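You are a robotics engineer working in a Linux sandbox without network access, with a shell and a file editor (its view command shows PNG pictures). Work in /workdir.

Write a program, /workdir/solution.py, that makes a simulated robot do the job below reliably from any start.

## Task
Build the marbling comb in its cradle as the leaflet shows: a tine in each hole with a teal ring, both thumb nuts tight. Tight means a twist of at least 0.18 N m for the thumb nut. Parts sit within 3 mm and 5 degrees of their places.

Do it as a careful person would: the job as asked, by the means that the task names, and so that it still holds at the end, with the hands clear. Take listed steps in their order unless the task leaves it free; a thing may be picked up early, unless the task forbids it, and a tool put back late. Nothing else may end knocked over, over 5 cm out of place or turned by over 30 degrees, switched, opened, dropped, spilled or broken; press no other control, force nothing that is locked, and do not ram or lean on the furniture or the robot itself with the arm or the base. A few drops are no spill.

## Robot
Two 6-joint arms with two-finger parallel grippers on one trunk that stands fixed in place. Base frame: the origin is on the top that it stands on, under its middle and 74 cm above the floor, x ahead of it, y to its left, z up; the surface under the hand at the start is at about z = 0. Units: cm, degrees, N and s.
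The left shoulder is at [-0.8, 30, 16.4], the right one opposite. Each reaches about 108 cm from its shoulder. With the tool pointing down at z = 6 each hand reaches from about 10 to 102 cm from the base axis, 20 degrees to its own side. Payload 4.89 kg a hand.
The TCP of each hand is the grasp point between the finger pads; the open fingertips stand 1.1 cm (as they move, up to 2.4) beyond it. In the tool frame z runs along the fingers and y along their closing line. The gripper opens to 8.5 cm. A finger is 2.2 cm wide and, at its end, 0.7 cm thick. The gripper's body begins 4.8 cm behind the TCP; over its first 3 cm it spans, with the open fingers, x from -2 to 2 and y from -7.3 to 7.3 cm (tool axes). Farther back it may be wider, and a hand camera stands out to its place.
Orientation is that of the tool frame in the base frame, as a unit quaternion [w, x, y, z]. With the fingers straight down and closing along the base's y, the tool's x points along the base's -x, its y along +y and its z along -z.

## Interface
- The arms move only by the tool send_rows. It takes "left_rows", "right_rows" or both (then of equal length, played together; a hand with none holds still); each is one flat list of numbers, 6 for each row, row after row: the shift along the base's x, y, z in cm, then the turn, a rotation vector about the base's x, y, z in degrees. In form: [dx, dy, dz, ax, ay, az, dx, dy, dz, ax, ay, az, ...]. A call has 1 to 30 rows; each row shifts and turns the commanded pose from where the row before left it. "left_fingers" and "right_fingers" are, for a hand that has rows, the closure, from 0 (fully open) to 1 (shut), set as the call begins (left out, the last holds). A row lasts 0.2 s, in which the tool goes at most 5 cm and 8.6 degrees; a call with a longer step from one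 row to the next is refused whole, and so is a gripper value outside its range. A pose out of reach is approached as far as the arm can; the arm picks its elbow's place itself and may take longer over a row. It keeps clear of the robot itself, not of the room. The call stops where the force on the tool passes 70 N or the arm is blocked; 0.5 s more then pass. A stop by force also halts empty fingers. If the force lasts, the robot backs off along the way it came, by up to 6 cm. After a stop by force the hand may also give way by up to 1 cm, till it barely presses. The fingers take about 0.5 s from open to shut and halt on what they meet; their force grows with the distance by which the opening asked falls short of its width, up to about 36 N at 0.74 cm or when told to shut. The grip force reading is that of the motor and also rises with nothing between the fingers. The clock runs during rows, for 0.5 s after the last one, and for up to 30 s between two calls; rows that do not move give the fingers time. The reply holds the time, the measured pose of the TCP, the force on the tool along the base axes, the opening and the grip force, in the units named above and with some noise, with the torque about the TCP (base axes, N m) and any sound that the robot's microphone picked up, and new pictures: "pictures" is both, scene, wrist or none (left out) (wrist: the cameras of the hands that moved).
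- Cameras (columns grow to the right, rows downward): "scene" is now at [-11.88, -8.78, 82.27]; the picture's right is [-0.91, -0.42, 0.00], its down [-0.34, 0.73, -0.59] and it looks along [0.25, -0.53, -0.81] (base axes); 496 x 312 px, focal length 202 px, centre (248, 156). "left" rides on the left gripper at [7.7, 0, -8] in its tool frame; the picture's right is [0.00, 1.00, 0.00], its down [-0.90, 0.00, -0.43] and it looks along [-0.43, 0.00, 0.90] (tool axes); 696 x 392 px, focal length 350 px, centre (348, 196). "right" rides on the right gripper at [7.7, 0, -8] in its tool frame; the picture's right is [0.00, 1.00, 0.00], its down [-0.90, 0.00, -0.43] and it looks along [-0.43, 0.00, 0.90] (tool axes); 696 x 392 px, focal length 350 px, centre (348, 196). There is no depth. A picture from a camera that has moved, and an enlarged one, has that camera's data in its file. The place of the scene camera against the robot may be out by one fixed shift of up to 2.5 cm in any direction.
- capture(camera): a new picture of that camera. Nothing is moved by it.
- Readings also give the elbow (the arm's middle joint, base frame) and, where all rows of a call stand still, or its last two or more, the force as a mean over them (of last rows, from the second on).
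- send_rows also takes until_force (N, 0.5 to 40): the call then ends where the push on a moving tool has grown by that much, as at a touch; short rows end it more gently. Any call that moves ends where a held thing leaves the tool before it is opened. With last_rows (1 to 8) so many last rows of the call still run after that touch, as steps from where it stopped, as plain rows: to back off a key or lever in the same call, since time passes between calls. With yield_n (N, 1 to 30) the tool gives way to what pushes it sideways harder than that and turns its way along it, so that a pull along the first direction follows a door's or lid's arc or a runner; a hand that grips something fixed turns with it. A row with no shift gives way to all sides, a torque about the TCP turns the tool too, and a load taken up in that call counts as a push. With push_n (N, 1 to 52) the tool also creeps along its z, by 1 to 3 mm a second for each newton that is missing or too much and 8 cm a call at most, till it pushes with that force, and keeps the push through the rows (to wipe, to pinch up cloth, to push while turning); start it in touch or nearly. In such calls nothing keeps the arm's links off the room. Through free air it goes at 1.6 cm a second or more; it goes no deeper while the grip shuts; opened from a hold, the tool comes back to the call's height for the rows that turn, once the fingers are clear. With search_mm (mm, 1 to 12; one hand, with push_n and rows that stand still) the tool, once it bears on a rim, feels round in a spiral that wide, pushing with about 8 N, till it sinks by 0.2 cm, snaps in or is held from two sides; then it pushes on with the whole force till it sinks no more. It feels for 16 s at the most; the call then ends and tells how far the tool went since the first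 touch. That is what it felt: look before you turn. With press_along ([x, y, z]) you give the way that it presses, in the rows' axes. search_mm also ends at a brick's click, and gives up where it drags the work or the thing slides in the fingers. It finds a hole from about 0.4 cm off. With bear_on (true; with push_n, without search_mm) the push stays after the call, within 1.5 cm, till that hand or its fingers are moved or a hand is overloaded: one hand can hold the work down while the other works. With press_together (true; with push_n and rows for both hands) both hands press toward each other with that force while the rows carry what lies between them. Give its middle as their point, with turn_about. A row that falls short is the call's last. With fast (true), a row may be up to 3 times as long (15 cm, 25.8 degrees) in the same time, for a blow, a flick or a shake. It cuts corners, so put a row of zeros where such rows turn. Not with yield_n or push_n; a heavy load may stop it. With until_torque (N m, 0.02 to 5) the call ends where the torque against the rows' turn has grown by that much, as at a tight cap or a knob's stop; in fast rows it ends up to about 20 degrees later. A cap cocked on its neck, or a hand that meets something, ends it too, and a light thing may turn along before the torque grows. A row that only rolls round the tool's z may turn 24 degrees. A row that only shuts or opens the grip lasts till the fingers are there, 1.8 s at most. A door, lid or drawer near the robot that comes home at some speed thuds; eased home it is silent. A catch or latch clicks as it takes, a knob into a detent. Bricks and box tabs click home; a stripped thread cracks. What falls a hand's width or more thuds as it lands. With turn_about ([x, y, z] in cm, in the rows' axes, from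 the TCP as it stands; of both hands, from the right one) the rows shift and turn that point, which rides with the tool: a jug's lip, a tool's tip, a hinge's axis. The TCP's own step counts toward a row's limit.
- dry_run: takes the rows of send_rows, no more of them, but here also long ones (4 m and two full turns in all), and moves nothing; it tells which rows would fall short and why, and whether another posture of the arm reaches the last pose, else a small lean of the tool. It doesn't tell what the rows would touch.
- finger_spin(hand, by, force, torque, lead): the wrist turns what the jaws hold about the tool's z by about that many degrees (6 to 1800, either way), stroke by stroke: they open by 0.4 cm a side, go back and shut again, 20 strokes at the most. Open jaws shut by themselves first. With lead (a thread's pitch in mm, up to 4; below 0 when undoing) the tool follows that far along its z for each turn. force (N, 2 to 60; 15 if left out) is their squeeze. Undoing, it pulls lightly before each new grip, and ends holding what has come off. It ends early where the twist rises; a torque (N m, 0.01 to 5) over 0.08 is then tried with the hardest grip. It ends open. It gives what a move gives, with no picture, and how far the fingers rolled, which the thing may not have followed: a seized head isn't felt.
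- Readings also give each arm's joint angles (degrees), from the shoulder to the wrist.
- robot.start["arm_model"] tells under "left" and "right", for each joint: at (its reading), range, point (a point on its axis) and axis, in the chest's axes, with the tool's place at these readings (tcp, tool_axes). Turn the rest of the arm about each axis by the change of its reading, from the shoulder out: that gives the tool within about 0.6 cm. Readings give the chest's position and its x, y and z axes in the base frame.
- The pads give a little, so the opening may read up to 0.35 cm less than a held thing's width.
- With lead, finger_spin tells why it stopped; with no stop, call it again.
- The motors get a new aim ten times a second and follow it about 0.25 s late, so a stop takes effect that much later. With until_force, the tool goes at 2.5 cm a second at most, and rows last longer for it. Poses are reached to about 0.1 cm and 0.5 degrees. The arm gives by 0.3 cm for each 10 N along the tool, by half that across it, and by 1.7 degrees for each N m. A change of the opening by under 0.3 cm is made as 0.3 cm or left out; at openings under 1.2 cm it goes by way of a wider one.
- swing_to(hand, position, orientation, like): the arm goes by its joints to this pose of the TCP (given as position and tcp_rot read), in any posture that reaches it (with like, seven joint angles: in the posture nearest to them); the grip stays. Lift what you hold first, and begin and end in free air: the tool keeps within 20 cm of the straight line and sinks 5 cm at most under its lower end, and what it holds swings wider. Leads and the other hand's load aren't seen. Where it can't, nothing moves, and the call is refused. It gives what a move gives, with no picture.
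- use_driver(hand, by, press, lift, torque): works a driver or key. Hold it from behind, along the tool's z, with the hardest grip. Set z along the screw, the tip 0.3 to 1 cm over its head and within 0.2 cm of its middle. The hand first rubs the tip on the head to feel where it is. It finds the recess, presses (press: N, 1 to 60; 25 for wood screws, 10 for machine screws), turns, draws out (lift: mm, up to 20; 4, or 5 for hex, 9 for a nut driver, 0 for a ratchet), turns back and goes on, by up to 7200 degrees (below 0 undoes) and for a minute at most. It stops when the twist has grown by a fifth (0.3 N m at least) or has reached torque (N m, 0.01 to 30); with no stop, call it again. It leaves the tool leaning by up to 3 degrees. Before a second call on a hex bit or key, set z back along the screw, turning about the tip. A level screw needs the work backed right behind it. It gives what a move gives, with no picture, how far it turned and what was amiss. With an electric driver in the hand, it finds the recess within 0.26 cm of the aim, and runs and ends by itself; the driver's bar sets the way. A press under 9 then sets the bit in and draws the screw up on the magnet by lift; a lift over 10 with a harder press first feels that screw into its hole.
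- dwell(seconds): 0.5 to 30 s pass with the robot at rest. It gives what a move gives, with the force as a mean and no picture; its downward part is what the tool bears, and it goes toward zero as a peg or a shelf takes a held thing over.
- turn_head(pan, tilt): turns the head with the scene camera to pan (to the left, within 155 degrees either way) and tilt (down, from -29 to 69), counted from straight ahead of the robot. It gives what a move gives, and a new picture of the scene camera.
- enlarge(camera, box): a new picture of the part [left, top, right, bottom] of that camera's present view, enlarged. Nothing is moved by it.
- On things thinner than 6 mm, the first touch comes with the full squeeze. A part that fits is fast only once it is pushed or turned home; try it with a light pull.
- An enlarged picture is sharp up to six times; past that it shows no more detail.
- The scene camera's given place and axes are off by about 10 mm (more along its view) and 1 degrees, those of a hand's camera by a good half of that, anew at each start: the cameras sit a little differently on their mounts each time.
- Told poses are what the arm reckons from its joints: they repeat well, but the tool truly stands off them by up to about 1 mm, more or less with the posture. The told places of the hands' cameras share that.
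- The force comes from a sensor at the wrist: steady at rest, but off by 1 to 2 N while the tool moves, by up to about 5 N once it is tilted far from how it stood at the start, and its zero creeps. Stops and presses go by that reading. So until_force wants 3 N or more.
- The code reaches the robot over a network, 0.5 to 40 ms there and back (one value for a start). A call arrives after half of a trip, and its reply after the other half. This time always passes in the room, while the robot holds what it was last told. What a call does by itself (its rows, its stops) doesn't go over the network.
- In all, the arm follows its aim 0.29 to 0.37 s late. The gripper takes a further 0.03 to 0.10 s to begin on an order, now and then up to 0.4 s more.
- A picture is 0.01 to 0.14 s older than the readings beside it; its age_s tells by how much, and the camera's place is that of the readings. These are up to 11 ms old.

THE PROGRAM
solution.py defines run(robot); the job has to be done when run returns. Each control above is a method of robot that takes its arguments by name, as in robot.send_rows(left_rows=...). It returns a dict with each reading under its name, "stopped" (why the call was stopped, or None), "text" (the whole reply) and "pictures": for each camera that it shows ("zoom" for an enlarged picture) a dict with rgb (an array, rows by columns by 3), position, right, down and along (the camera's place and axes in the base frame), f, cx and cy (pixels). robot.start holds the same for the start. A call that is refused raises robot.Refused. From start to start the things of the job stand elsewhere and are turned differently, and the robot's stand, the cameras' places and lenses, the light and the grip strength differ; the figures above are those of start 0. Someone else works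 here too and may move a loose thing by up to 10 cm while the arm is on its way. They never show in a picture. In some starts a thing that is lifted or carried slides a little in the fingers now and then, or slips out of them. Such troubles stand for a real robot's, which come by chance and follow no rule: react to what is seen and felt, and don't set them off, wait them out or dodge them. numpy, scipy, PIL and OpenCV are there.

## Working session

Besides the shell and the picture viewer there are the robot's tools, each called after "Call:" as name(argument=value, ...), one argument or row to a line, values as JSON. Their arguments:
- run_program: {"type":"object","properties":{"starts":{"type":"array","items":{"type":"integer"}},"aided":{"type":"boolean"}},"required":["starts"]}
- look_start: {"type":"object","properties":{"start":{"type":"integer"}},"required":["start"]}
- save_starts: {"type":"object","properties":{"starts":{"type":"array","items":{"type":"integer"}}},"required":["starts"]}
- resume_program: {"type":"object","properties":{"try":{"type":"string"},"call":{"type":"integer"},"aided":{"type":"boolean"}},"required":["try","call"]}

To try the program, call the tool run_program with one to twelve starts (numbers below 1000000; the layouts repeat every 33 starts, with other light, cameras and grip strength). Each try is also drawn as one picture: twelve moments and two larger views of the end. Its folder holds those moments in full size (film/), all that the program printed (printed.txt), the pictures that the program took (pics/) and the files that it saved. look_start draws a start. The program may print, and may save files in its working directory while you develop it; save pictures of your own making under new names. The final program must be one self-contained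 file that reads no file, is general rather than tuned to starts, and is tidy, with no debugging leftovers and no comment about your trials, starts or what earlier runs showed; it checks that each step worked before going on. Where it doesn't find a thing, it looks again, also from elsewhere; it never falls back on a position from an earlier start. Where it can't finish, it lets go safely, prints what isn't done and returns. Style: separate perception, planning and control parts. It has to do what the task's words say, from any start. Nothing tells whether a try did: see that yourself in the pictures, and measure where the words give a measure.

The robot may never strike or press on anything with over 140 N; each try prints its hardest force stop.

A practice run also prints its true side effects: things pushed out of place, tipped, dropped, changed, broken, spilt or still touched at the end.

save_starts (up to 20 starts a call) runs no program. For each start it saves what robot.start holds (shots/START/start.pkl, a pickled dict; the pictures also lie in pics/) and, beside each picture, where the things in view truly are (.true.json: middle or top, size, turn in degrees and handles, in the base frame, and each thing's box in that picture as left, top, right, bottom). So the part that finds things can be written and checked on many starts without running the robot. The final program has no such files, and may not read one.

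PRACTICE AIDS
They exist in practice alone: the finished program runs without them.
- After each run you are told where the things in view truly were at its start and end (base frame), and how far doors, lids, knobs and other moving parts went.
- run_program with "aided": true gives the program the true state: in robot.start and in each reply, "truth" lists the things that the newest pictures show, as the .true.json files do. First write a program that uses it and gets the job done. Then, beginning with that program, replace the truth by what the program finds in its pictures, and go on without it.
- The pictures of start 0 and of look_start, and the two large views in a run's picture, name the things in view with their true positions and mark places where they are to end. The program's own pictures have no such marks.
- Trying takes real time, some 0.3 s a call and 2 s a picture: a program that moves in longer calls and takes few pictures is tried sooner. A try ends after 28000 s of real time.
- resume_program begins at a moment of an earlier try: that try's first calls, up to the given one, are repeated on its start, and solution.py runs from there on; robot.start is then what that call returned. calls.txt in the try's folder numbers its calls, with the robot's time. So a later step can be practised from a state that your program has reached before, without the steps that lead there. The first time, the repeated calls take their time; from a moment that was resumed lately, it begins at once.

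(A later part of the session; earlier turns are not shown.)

```bash
cd /workdir/dev && mv parts/455_locate.py parts/47_locate.py 2>/dev/null; wc -l parts/*.py; cat build.sh mk.sh; cat parts/10_geometry.py parts/20_robot.py parts/30_parts.py
```

```text
   203 parts/10_geometry.py
   139 parts/20_robot.py
   305 parts/30_parts.py
   308 parts/40_perception.py
   100 parts/45_stock.py
    46 parts/46_checks.py
    60 parts/47_locate.py
   384 parts/50_planning.py
   212 parts/60_control.py
   551 parts/70_job.py
  2308 total
#!/bin/sh
cat /workdir/dev/parts/*.py > /workdir/dev/sol.py
#!/bin/sh
cd /workdir/dev; sh build.sh; (cat sol.py; echo; echo "OPTIONS = dict($1)"; cat hook.py) > ../solution.py; python3 -m py_compile ../solution.py
"""Builds the marbling comb in its cradle: spine, tines, handle bar, thumb nuts.

Sections: geometry, robot model, parts, perception, planning, control, job.
Units are cm, degrees, N and N m.  A pose is a 4 x 4 matrix in the base frame;
most functions also take whole arrays of poses.
"""

from contextlib import contextmanager
from dataclasses import dataclass, field
from functools import cache

import cv2
import numpy as np
from scipy.ndimage import gaussian_filter1d, map_coordinates
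from scipy.optimize import linear_sum_assignment
from scipy.sparse.csgraph import dijkstra
from scipy.spatial import ConvexHull
from scipy.spatial.transform import Rotation


class Failure(Exception):
    """A step did not work out."""


class Moved(Failure):
    """A thing is no longer where it was seen."""


class Dropped(Failure):
    """The held part has left the fingers."""


# =============================================================================
# Geometry
# =============================================================================

UP = np.array([0.0, 0.0, 1.0])


def vec(x, y, z):
    return np.stack(np.broadcast_arrays(x, y, z), -1).astype(float)


def dot(a, b):
    return np.einsum("...i,...i->...", a, b)


def norm(a):
    return np.sqrt(dot(a, a))


def unit(a):
    return a / (norm(a)[..., None] + 1e-12)


def frame(axes, origin):
    shape = np.broadcast_shapes(np.shape(axes)[:-2], np.shape(origin)[:-1])
    pose = np.zeros(shape + (4, 4))
    pose[..., :3, :3], pose[..., :3, 3], pose[..., 3, 3] = axes, origin, 1.0
    return pose


def shift(x=0.0, y=0.0, z=0.0):
    return frame(np.eye(3), vec(x, y, z))


def twist(step):
    """The pose for a shift and a rotation vector, six numbers in all."""
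    step = np.asarray(step, float)
    turns = Rotation.from_rotvec(step[..., 3:].reshape(-1, 3), degrees=True)
    return frame(turns.as_matrix().reshape(step.shape[:-1] + (3, 3)), step[..., :3])


def turn(x=0.0, y=0.0, z=0.0):
    rotation = vec(x, y, z)
    return twist(np.concatenate([0 * rotation, rotation], -1))


def flat(x, y, yaw=0.0, z=0.0):
    """An upright pose."""
    return shift(x, y, z) @ turn(z=yaw)


def inverse(pose):
    return np.linalg.inv(pose)


def origin(pose):
    return pose[..., :3, 3]


def yaw_of(pose):
    return np.degrees(np.arctan2(pose[..., 1, 0], pose[..., 0, 0]))


def tilt_of(pose):
    return np.degrees(np.arccos(np.clip(pose[..., 2, 2], -1, 1)))


def carry(pose, points):
    """Points (n x 3) given in a frame, as seen from outside it."""
    return np.asarray(points, float) @ np.swapaxes(pose[..., :3, :3], -1, -2) + pose[..., None, :3, 3]


def step_between(start, end):
    """Shift and rotation vector, in base axes, that lead from one pose to another."""
    axes = end[..., :3, :3] @ np.swapaxes(start[..., :3, :3], -1, -2)
    rotation = Rotation.from_matrix(axes.reshape(-1, 3, 3)).as_rotvec(degrees=True)
    return np.concatenate([origin(end) - origin(start), rotation.reshape(axes.shape[:-1])], -1)


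def between(start, end, fractions):
    """Poses on the straight way from start to end."""
    steps = np.asarray(fractions)[:, None] * step_between(start, end)
    return frame(twist(steps)[:, :3, :3] @ start[:3, :3], origin(start) + steps[:, :3])


def grid(*axes):
    """Every combination of the given values, one flat array for each axis."""
    return [a.ravel() for a in np.meshgrid(*axes, indexing="ij")]


def segment_distance(a, b, c, d):
    """Distance between the segments a-b and c-d."""
    u, v, w = b - a, d - c, a - c
    uu, uv, vv, uw, vw = dot(u, u) + 1e-9, dot(u, v), dot(v, v) + 1e-9, dot(u, w), dot(v, w)
    s = np.clip((uv * vw - vv * uw) / (uu * vv - uv * uv + 1e-9), 0, 1)
    t = np.clip((uv * s + vw) / vv, 0, 1)
    s = np.clip((uv * t - uw) / uu, 0, 1)
    return norm(w + s[..., None] * u - t[..., None] * v)


@dataclass
class Capsules:
    """Rounded rods from a to b (... x k x 3) with k radii."""

    a: np.ndarray
    b: np.ndarray
    radius: np.ndarray

    @classmethod
    def of(cls, rods):
        ends = np.broadcast_arrays(*[np.asarray(end, float) for rod in rods for end in rod[:2]])
        return cls(np.stack(ends[0::2], -2), np.stack(ends[1::2], -2), np.array([rod[2] for rod in rods], float))

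    def rods(self):
        return [(self.a[..., k, :], self.b[..., k, :], r) for k, r in enumerate(self.radius)]

    def __add__(self, other):
        return Capsules.of(self.rods() + other.rods())

    def __getitem__(self, index):
        return Capsules(self.a[..., index, :], self.b[..., index, :], self.radius[index])

    def moved(self, pose):
        return Capsules(carry(pose, self.a), carry(pose, self.b), self.radius)

    def gaps(self, other):
        """For each of these rods, the gap to the nearest of the other ones."""
        distance = segment_distance(self.a[..., :, None, :], self.b[..., :, None, :],
                                    other.a[..., None, :, :], other.b[..., None, :, :])
        return (distance - other.radius).min(-1) - self.radius

    def spheres(self):
        """Centres and radii of balls strung closely along the rods."""
        centres, radii = [], []
        for a, b, radius in self.rods():
            count = int(np.ceil(np.nanmax(norm(b - a), initial=0.0) / max(radius, 0.6))) + 1
            centres.append(a[..., None, :] + np.linspace(0, 1, count)[:, None] * (b - a)[..., None, :])
            radii += [radius] * count
        return np.concatenate(centres, -2), np.array(radii)


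@dataclass
class Box:
    """A block with its middle at pose and the given half sizes."""

    pose: np.ndarray
    half: np.ndarray

    @classmethod
    def standing(cls, length, width, bottom, top, x=0.0, y=0.0):
        return cls(shift(x, y, (bottom + top) / 2), np.array([length, width, top - bottom]) / 2)

    def moved(self, pose):
        return Box(pose @ self.pose, self.half)

    def local(self, points):
        return (points - origin(self.pose)) @ self.pose[:3, :3]

    def distance(self, points):
        over = np.abs(self.local(points)) - self.half
        return norm(np.maximum(over, 0)) + np.minimum(over.max(-1), 0)

    def blocks(self, eye, points):
        """Whether the block lies between the eye and each point."""
        start = self.local(eye)
        way = self.local(points) - start + 1e-9
        near, far = (-self.half - start) / way, (self.half - start) / way
        enter, leave = np.minimum(near, far).max(-1), np.maximum(near, far).min(-1)
        return (enter < leave) & (leave > 0) & (enter < 1)


# =============================================================================
# Robot model
# =============================================================================

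SIDES = ("left", "right")
OTHER = {"left": "right", "right": "left"}
FULL_OPENING = 8.5
CAMERA = frame(np.array([[0, -0.902, -0.431], [1, 0, 0], [0, -0.431, 0.902]]), [7.7, 0, -8])
HEAD_COLUMN = Capsules.of([((0, 0, 0), (0, 0, 4.7), 4.5), ((-7, 0, 9), (4, 0, 9), 1.5),
                           ((0, 0, 10), (-14, 0, 70), 1.0), ((-4, 0, 10), (-14.5, 0, 70), 1.5),
                           ((-13, 0, 76), (-13, 0, 84), 10.0)])
KEEP_OUT = 1.0  # the robot's own control holds its links this far apart, or up to 1.2 more


def finger_reach(opening):
    """How far the fingertips stand beyond the TCP."""
    return float(np.interp(opening, [0, 1.3, 2.5, 4.25, 6.5, 8.5], [2.42, 2.45, 2.39, 2.24, 1.8, 1.12]))


def finger_boxes(opening):
    """The fingers and the links behind them, in the tool frame."""
    tip, side = finger_reach(opening), opening / 2
    return [box for s in (-1, 1) for box in (
        Box.standing(2.2, 0.75, tip - 4.0, tip, y=s * (side + 0.375)),
        Box.standing(2.2, 1.6, tip - 6.0, tip - 1.8, y=s * (side + 0.8)),
        Box.standing(3.9, 5.6, -9.0, tip - 5.0, y=s * (side / 2 + 3.2)))]


def hand_shape(opening):
    """The hand at its true size, in the tool frame: the four fingertip rods first."""
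    tip, side = finger_reach(opening), opening / 2
    span = 4.6 + 0.12 * opening
    rods = [((x, s * (side + 0.37), tip - 0.37), (x, s * (side + 0.37), tip - 2.4), 0.42)
            for s in (-1, 1) for x in (-0.73, 0.73)]
    for s in (-1, 1):
        rods += [((0, s * (side + 0.7), tip - 2.8), (0, s * (side + 1.4), tip - 5.2), 1.2),
                 ((0, s * (side + 1.4), tip - 5.8), (0, s * span, -6.5), 1.9)]
    rods += [((0, -span, -7.5), (0, span, -7.5), 2.0), ((0, 0, -9.6), (0, 0, -14), 5.4),
             ((7.9, -1, -10), (7.9, 1, -10), 2.6)]
    return Capsules.of(rods)


def hand_keep_out(opening):
    """The hand as the robot's own control keeps it clear of the robot."""
    span, side, tip = 4.1 + 0.24 * opening, opening / 2, finger_reach(opening) - 1.6
    return Capsules.of([((0, 0, -14), (0, 0, -9.9), 4.3), ((0, -span, -6.2), (0, span, -6.2), 1.2),
                        ((0, side + 1, -4), (0, side, tip), 0.7), ((0, -side - 1, -4), (0, -side, tip), 0.7),
                        ((7.9, 0, -10.5), (7.9, 0, -10.5), 1.2)])


class Arm:
    """Kinematics and shape of one arm, elbow up and wrist over the hand.

    The left arm mirrors the right one, so both are reckoned as a right arm.
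    """

    SHOULDER = np.array([6.0, -42.0, 16.4])
    UPPER, FORE, OFFSET, LINK, HAND = 42.5, 39.2, 13.4, 10.0, 24.2
    LOWEST = np.array([-170.0, -95, 2, -66, -170, -175])
    HIGHEST = np.array([170.0, 112, 164, 273, 170, 175])
    # Links: foot, column, shoulder, its bulge, upper arm, elbow, forearm and three at the wrist.
    SOLID = np.array([9.5, 6.3, 7.3, 7.8, 5.0, 6.9, 3.8, 5.4, 3.9, 4.3])  # radii at which they bump into things
    VISIBLE = np.array([7.6, 6.0, 6.0, 5.0, 5.0, 6.0, 4.0, 4.2, 4.2, 4.2])
    ROOT, MOVING, WRIST, SHOULDERS, OUTER = slice(0, 5), slice(2, None), slice(7, None), slice(2, 4), slice(4, None)

    def __init__(self, side):
        self.mirror = np.array([1.0, 1.0 if side == "right" else -1.0, 1.0])
        self.foot = self.SHOULDER * self.mirror * [1, 1, 0]

    @staticmethod
    def _axes(heading, pitch):
        """Directions aside from the arm's plane, and forward and down in it."""
        ahead, aside = vec(np.cos(heading), np.sin(heading), 0), vec(-np.sin(heading), np.cos(heading), 0)
        cos, sin = np.cos(pitch)[..., None], np.sin(pitch)[..., None]
        return aside, cos * ahead - sin * UP, -sin * ahead - cos * UP

    def _chain(self, joints):
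        q = np.radians(np.moveaxis(np.asarray(joints, float), -1, 0))
        elbow = self.SHOULDER - self.UPPER * self._axes(q[0], q[1])[2]
        wrist = elbow - self.FORE * self._axes(q[0], q[1] + q[2])[2]
        aside, forward, down = self._axes(q[0], q[1] + q[2] - q[3])
        cos5, sin5, cos6, sin6 = (f(a)[..., None] for a in q[4:] for f in (np.cos, np.sin))
        z = sin5 * down + cos5 * aside
        x = sin6 * (sin5 * aside - cos5 * down) - cos6 * forward
        return elbow, wrist, aside, forward, x, z

    def pose(self, joints):
        _, wrist, aside, forward, x, z = self._chain(joints)
        place = wrist + self.OFFSET * aside + self.LINK * forward + self.HAND * z
        x, z = x * self.mirror, z * self.mirror
        return frame(np.stack([x, np.cross(z, x), z], -1), place * self.mirror)

    def joints(self, pose):
        """The joint angles for a pose of the TCP; not-a-number where it is out of reach."""
        x, z = pose[..., :3, 0] * self.mirror, pose[..., :3, 2] * self.mirror
        reach = origin(pose) * self.mirror - self.HAND * z - self.SHOULDER
        with np.errstate(invalid="ignore", divide="ignore"):
            heading = np.arctan2(reach[..., 1], reach[..., 0]) - np.arcsin(self.OFFSET / norm(reach[..., :2]))
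            heading = (heading + np.pi) % (2 * np.pi) - np.pi
            aside, ahead, _ = self._axes(heading, np.zeros_like(heading))
            pitch = np.arctan2(-dot(z, ahead), -z[..., 2])
            _, forward, down = self._axes(heading, pitch)
            q5 = np.arccos(np.clip(dot(z, aside), -1, 1))
            q6 = np.arctan2(dot(x, aside) * np.sin(q5) - dot(x, down) * np.cos(q5), -dot(x, forward))
            wrist = reach - self.LINK * forward
            out, up = dot(wrist, ahead), wrist[..., 2]
            q3 = np.arccos((out ** 2 + up ** 2 - self.UPPER ** 2 - self.FORE ** 2) / (2 * self.UPPER * self.FORE))
            q2 = np.arctan2(out, up) - np.arctan2(self.FORE * np.sin(q3), self.UPPER + self.FORE * np.cos(q3))
        return np.degrees(np.stack([heading, q2, q3, q2 + q3 - pitch, q5, q6], -1))

    def links(self, joints, radii=SOLID):
        elbow, wrist, aside, forward, _, z = self._chain(joints)
        shoulder, turning = self.SHOULDER, wrist + self.OFFSET * aside
        hand, root, along = turning + self.LINK * forward, shoulder + 13.8 * aside, unit(elbow - shoulder)
        ends = [(shoulder - 16.4 * UP, shoulder - 12.6 * UP), (shoulder - 16 * UP, shoulder + 1.5 * UP),
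                (shoulder + 3.8 * aside, shoulder + 15.8 * aside), (root - along, root + 3 * along),
                (root, elbow + 13.8 * aside),
                (elbow + 2.7 * aside, elbow + 16 * aside), (elbow + 0.7 * aside, wrist + 0.7 * aside),
                (wrist - 1.3 * aside, wrist + 12.7 * aside), (turning - forward, hand + forward),
                (hand - 1.8 * z, hand + 8.2 * z)]
        return Capsules.of([(a * self.mirror, b * self.mirror, r) for (a, b), r in zip(ends, radii)])

    def slack(self, joints):
        """About how many cm the arm stands from its joint stops and singular postures."""
        _, wrist, _, forward, _, _ = self._chain(joints)
        out = dot(wrist + self.LINK * forward - self.SHOULDER, self._axes(np.radians(joints[..., 0]), np.zeros(()))[1])
        stops = np.minimum(joints - self.LOWEST, self.HIGHEST - joints).min(-1)
        return np.min([(stops - 1.5) / 1.5, (joints[..., 2] - 14) / 5, (60 - np.abs(joints[..., 4] - 90)) / 4,
                       (out - 7) / 2], 0)


ARMS = {side: Arm(side) for side in SIDES}


def tool_axes(yaw, lean):
    """Fingers down, the camera facing along yaw; then leant so that the fingers point that way."""
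    return turn(z=yaw) @ turn(y=180 - np.asarray(lean, float))


# =============================================================================
# Parts
# =============================================================================

SEAT_HEIGHT, GUIDE_HEIGHT = 4.8, 1.0  # the cradle bears the spine at this height, between guides
SPINE_TOP, BAR_TOP = 1.4, 1.2
STUD_X, STUD_TOP = 10.4, 4.8
SHANK, HEAD, TINE_TOP = 4.8, 5.3, 5.8
LYING_TILT = 6.5  # of a tine that lies on its tip and its head
HOLDER_FLOOR, HOLDER_TOP = 0.4, 2.8
NUT_TOP = 1.4
NUT_CATCH = 0.6  # how far a nut slips over its stud before the thread begins
BAR_SEAT = SPINE_TOP + TINE_TOP - SHANK  # the bar lies on the tines' heads
NUT_DOWN = BAR_SEAT + BAR_TOP
PITCH, FACE = 0.1, 45.0  # of the thread; from one face of the nut to the next
HOLES = [(x, y) for x in np.arange(-7.5, 8, 3) for y in (-0.9, 0.9)]
HOLDER_HOLES = [(x, 0.0) for x in (-4.0, 0.0, 4.0)]
STUDS = (-STUD_X, STUD_X)


def oblong(length, width, z, x=0.0, y=0.0):
    return vec(x + length / 2 * np.array([1, 1, -1, -1]), y + width / 2 * np.array([1, -1, -1, 1]), z)


def circle(radius, z, x=0.0, y=0.0, count=24):
    angles = np.arange(count) * 2 * np.pi / count
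    return vec(x + radius * np.cos(angles), y + radius * np.sin(angles), z)


def dots(xs, ys, z):
    return vec(*grid(xs, ys), z)


def rim(length, width, z, spacing):
    """Points round an oblong."""
    xs, ys = (np.linspace(-size / 2, size / 2, int(size / spacing) + 2) for size in (length, width))
    return np.concatenate([dots(xs[1:-1], ys[[0, -1]], z), dots(xs[[0, -1]], ys, z)])


class Solid:
    """A convex piece or a flat mark whose outline is looked for in pictures.

    The cue names what sets it off from what lies around it; a telling outline has to show.
    """

    def __init__(self, cue, *layers, telling=True):
        self.cue, self.corners, self.telling = cue, np.concatenate(layers), telling


@dataclass
class Marks:
    """Points of a thing at rest that have a paint (weight over 0), or beside it that have not (below 0)."""

    paint: str
    points: np.ndarray
    weight: float
    off_table: float = np.nan  # for points that have to show the table: what they count for where it is hidden


@dataclass(eq=False)
class Hold:
    """A way to have a part between the pads, reckoned for the part in that pose on the table."""

    width: float
    opening: float
    lowest: float  # height of the fingertips
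    offsets: tuple  # along the table's x
    leans: tuple = (0, 12, -12, 22, -22, 32, -32, 42, -42, 52)
    lie: np.ndarray = field(default_factory=shift)
    kind: "Kind" = None


@dataclass(eq=False)
class Kind:
    name: str
    size: float  # half its length
    period: float  # it looks the same after a turn by this much; 0 if it is round
    solids: list
    boxes: list
    marks: list = field(default_factory=list)
    rest: np.ndarray = field(default_factory=shift)  # its pose as it lies on the table
    chance: float = 0.72  # a picture may bear out so much of its outlines by chance
    holds: tuple = ()  # the usual one, then those for a part that has fallen
    rods: Capsules = None  # its shape while carried
    touch: float = 0.0  # a push that tells that it has met something
    tumbles: np.ndarray = field(default_factory=lambda: shift(z=[0.0]))  # how it may be turned after a fall
    halfway: np.ndarray = ()  # poses to leave it in on the table, if one hold cannot turn it the right way up

    def __post_init__(self):
        for hold in self.holds:
            hold.kind = self

    def headings(self, step):
        """The ways that it can be turned as it lies on the table."""
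        return np.arange(0, 360 if tilt_of(self.rest) > 1 else self.period or step, step)

    def middle(self, pose):
        return origin(pose @ self.boxes[0].pose)

    def corners(self, pose):
        return carry(pose, np.concatenate([solid.corners for solid in self.solids]))


def plank_rods(z):
    return [((-11.4, y, z), (11.4, y, z), z + 0.1) for y in (-1.35, 0, 1.35)]


def on_edge(thickness):
    return shift(0, thickness / 2, 2) @ turn(x=90)


PLANK_DOTS = [0, -3, 3, -6, 6, -9, 9, -11.3, 11.3], [0, -1.2, 1.2]
PLANK_TUMBLES = turn(x=[0, 30, -30, 60, -60, 90, -90, 115, -115, 180])
TIPPED = shift(y=[-2, 2]) @ turn(x=[45, -45]) @ shift(y=[2, -2])  # let go from here, a plank settles the right way up
UPSIDE_DOWN, ON_RIM = shift(z=NUT_TOP) @ turn(y=180), shift(-0.87, 0, 1.3) @ turn(y=90)
LYING = shift(z=0.655) @ turn(y=LYING_TILT - 90) @ turn(z=180) @ shift(z=-HEAD)
STEEP, SLANTING = (0, 20, -20), (0, 22, -22, 35, -35, 44, -44, 54)

SPINE = Kind(
    "spine", 12.0, 180,
    solids=[Solid("warm", oblong(24, 4, 0), oblong(24, 4, SPINE_TOP))]
    + [Solid("dark", circle(0.22, SPINE_TOP, x, y), telling=False) for x, y in HOLES]
    + [Solid("cool", circle(0.74, SPINE_TOP, x, y), telling=False) for x, y in HOLES]
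    + [Solid("cool", circle(0.3, SPINE_TOP, x), circle(0.3, STUD_TOP - 0.15, x), circle(0.18, STUD_TOP, x),
             telling=False) for x in STUDS],
    boxes=[Box.standing(24, 4, 0, SPINE_TOP)] + [Box.standing(0.6, 0.6, SPINE_TOP, STUD_TOP, x) for x in STUDS],
    marks=[Marks("wood", dots(*PLANK_DOTS, SPINE_TOP), 1.0), Marks("wood", rim(26.4, 6.4, 0.7, 3), -1.0),
           Marks("teal", vec(*np.transpose(HOLES), SPINE_TOP), 1.0)],
    holds=(Hold(4.0, 5.6, 0.25, (0, -2.5, 2.5)), Hold(SPINE_TOP, 3.2, 2.3, (0, -2.5, 2.5), STEEP, on_edge(SPINE_TOP))),
    rods=Capsules.of(plank_rods(SPINE_TOP / 2) + [((x, 0, SPINE_TOP), (x, 0, STUD_TOP - 0.3), 0.4) for x in STUDS]),
    touch=12.0, tumbles=PLANK_TUMBLES, halfway=TIPPED)

BAR = Kind(
    "handle bar", 12.0, 180,
    solids=[Solid("warm", oblong(24, 4, 0), oblong(24, 4, BAR_TOP)),
            Solid("any", oblong(10.8, 2.2, BAR_TOP), oblong(10.8, 2.2, 3.3), oblong(10.2, 1.6, 3.6), telling=False)]
    + [Solid("dark", circle(0.36, BAR_TOP, x), telling=False) for x in STUDS],
    boxes=[Box.standing(24, 4, 0, BAR_TOP), Box.standing(10.8, 2.2, BAR_TOP, 3.6)],
    marks=[Marks("walnut", dots(*PLANK_DOTS, BAR_TOP), 1.0), Marks("walnut", rim(26.4, 6.4, 0.6, 3), -1.0)],
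    holds=(Hold(2.2, 4.2, BAR_TOP + 0.4, (0, -2.0, 2.0)), Hold(3.6, 5.2, 2.0, (0, -2.0, 2.0), STEEP, on_edge(3.6))),
    rods=Capsules.of(plank_rods(BAR_TOP / 2) + [((-4.4, 0, 2.5), (4.4, 0, 2.5), 1.2)]),
    touch=8.0, tumbles=PLANK_TUMBLES, halfway=TIPPED)

NUT = Kind(
    "thumb nut", 1.3, 0,
    solids=[Solid("warm", circle(1.21, 0.35), circle(1.3, 0.45), circle(1.3, NUT_TOP - 0.1), circle(1.21, NUT_TOP)),
            Solid("dark", circle(0.34, NUT_TOP)), Solid("dark", circle(0.34, 0)),
            Solid("any", circle(0.65, 0), circle(0.65, 0.2), telling=False)],
    boxes=[Box.standing(2.5, 2.5, 0, NUT_TOP)],
    marks=[Marks("brass", circle(0.8, 1.0, count=8), 1.0), Marks("brass", circle(2.4, 0.7, count=10), -1.0)],
    holds=(Hold(2.6, 3.8, 0.25, (0,)), Hold(2.6, 3.8, 0.22, (0,), SLANTING, UPSIDE_DOWN),
           Hold(2.6, 3.8, 0.4, (0, -0.45, 0.45), SLANTING, ON_RIM)),
    rods=Capsules.of([((0, 0, 0.7), (0, 0, 0.7), 1.4)]), touch=6.0,
    tumbles=np.concatenate([turn(y=[0, 180])] + [turn(z=np.arange(0, 360, 45)) @ turn(y=tilt) for tilt in (45, 90, 135)]),
    halfway=turn(z=np.arange(0, 360, 30)) @ ON_RIM)

TINE = Kind(
    "tine", 2.9, 0,
    solids=[Solid("any", circle(0.6, SHANK), circle(0.6, TINE_TOP - 0.1), circle(0.5, TINE_TOP)),
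            Solid("any", circle(0.08, 0), circle(0.2, 0.5), circle(0.2, SHANK)),
            Solid("any", circle(0.51, TINE_TOP), telling=False)],
    boxes=[Box.standing(1.15, 1.15, SHANK, TINE_TOP), Box.standing(0.4, 0.4, 0, SHANK)],
    marks=[Marks("gleam", dots([0, -0.3, 0.4], [0, -0.25, 0.25], 1.2), 0.5),
           Marks("metal", np.linspace((1.0, 0, 0.55), (4.8, 0, 0.15), 9), 0.5),
           Marks("clutter", dots([1.5, 2.5, 3.5, 4.5], [-1.0, 1.0], 0.1), -0.6, 0.25),
           Marks("clutter", np.concatenate([dots([-0.3, 0.3], [-1.5, 1.5], 0.3), dots([-1.7, 6.2], [-0.5, 0, 0.5], 0.1)]),
                 -0.6, 0.25)],
    rest=LYING, chance=0.42,
    holds=(Hold(1.2, 2.4, SHANK - 0.1, (0,)), Hold(1.2, 2.2, 0.25, (0, -0.6, 0.6), STEEP, LYING),
           Hold(0.4, 1.7, 0.19, (2.0, 2.8, 3.5), STEEP, LYING)),
    rods=Capsules.of([((0, 0, 0.3), (0, 0, HEAD), 0.4)]), touch=4.0)

HOLDER = Kind(
    "tine holder", 5.8, 180,
    solids=[Solid("warm", oblong(11.6, 5.4, 0), oblong(11.6, 5.4, HOLDER_TOP))],
    boxes=[Box.standing(11.6, 5.4, 0, HOLDER_TOP)],
    marks=[Marks("wood", dots([-2, 2, -5, 5], [0, -1.9, 1.9], HOLDER_TOP), 1.0),
           Marks("wood", rim(14.6, 8.4, 1.4, 2.5), -1.0)])

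GUIDES = [guide for s in (-1, 1) for guide in (
    (0.8, 5.8, s * 12.45, 0), (2.8, 0.8, s * 10.6, -2.45), (2.8, 0.8, s * 10.6, 2.45))]
CRADLE = Kind(
    "cradle", 14.5, 180,
    solids=[Solid("dark", oblong(28.95, 8, 0), oblong(28.95, 8, 0.95))]
    + [Solid("cool", oblong(length, width, SEAT_HEIGHT, x, y), oblong(length, width, SEAT_HEIGHT + 0.55, x, y),
             oblong(length - 0.5, width - 0.5, SEAT_HEIGHT + GUIDE_HEIGHT, x, y)) for length, width, x, y in GUIDES]
    + [Solid("light", circle(0.36, 1.0, x, y), telling=False) for x in (-13.72, 13.72) for y in (-3, 3)],
    boxes=[Box.standing(29, 8, 0, 1.0)] + [Box.standing(3.6, 5.8, 1.0, SEAT_HEIGHT, x) for x in (-11.05, 11.05)]
    + [Box.standing(length, width, SEAT_HEIGHT, SEAT_HEIGHT + GUIDE_HEIGHT, x, y) for length, width, x, y in GUIDES],
    marks=[Marks("slate", dots([0, -4, 4, -8, 8, -13, 13], [0, -3, 3], 1.0), 1.0),
           Marks("slate", rim(32, 11, 0.4, 4), -1.0),
           Marks("blue", np.concatenate([dots([-12.45, 12.45], [-2, 0, 2], 5.4),
                                         dots([-11.2, -10, 10, 11.2], [-2.45, 2.45], 5.4)]), 1.0)])


def on_board(*points):
    """Points of the leaflet's page, from the middle of its foot."""
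    return carry(BOARD, vec(*np.transpose(points), 0))


BOARD = shift(y=-9.9) @ turn(x=60)
LEAFLET = Kind(
    "leaflet", 21.0, 360,
    solids=[Solid("paper", on_board((-21, 0.7), (21, 0.7), (21, 30.7), (-21, 30.7)), telling=False),
            Solid("dark", on_board((5.8, 5.1), (19.6, 5.1), (19.6, 8.9), (5.8, 8.9))),
            Solid("dark", on_board((-9.4, 7), (2.8, 4), (4.3, 6.3), (3, 8.9), (-0.1, 10.2), (-4.8, 11.1), (-8, 10.6))),
            Solid("dark", on_board((-19.6, 20.6), (-11.5, 18.7), (-10.6, 20.3), (-11.4, 21.4), (-19, 22.8)),
                  telling=False)],
    boxes=[Box.standing(42, 30.7, -4, 0, y=15.35).moved(BOARD), Box.standing(42, 10.6, 0, 15, y=4.4)],
    marks=[Marks("ink", on_board((10, 7), (15, 7), (6.8, 7), (18.6, 7), (12.5, 5.9), (12.5, 8.1), (-7.5, 7.4), (-4, 6.7),
                                 (1.5, 5.4), (-2.5, 9.5), (-18.3, 21.2), (-15, 20.4), (-12, 20)), 1.0),
           Marks("ink", on_board((8, 3), (13, 3), (18, 3), (8, 11), (13, 11), (18, 11), (-7, 4), (-2, 3), (2, 12),
                                 (-5, 13), (-11, 8), (-17, 17), (-12, 16.5), (-14, 24), (3, 16), (12, 16)), -1.0)],
    chance=0.6)


@dataclass(eq=False)
class Thing:
    """Something on the table; it moves along with the thing that it sits in."""

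    kind: Kind
    local: np.ndarray
    base: "Thing" = None

    @property
    def pose(self):
        return self.local if self.base is None else self.base.pose @ self.local

    def put(self, pose):
        self.local = pose if self.base is None else inverse(self.base.pose) @ pose

    def boxes(self):
        return [box.moved(self.pose) for box in self.kind.boxes]

    def middle(self):
        return self.kind.middle(self.pose)


@dataclass
class Seat:
    """A place for a part: in a base or, without one, on the table."""

    base: Thing
    local: np.ndarray
    depth: float = 0.0  # how far the part sinks into it
    falls: tuple = (0.0,)  # the last of that way, which it may go by itself where the fingers have no room

    @property
    def pose(self):
        return self.local if self.base is None else self.base.pose @ self.local


def holder_seats(holder):
    return [Seat(holder, shift(x, y, HOLDER_FLOOR), HOLDER_TOP - HOLDER_FLOOR, (0.15, 0.45))
            for x, y in HOLDER_HOLES]


def spine_seat(cradle):
    return Seat(cradle, shift(z=SEAT_HEIGHT), GUIDE_HEIGHT)


def tine_seats(spine, holes):
    return [Seat(spine, shift(x, y, SPINE_TOP - SHANK), SHANK, (0.45, 0.95, 1.35)) for x, y in holes]


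def bar_seat(spine):
    return Seat(spine, shift(z=BAR_SEAT), STUD_TOP - BAR_SEAT)


def nut_seats(spine):
    return [Seat(spine, shift(x, 0, STUD_TOP - NUT_CATCH), NUT_CATCH) for x in STUDS]


class World:
    """What is known to stand on the table."""

    def __init__(self):
        self.things = []
        self.lost = {}  # things that are not where they were, and near which point they were last
        self.bare = np.zeros((0, 3))  # points, 1 cm apart, at which nothing unknown stands

    def all(self, kind):
        return [thing for thing in self.things if thing.kind is kind]

    def boxes(self, but=()):
        return [box for thing in self.things if thing not in but for box in thing.boxes()]

    @contextmanager
    def supposing(self, without=(), added=()):
        things = self.things
        self.things = [thing for thing in things if thing not in without] + list(added)
        try:
            yield
        finally:
            self.things = things

    def supposing_built(self, parts):
        """The world with these parts in the place of those of their kinds."""
        return self.supposing([thing for part in parts for thing in self.all(part.kind)], parts)

    def occupant(self, seat):
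        return next((thing for thing in self.things if thing.base is seat.base
                     and norm(origin(thing.local) - origin(seat.local)) < 1.0), None)
```

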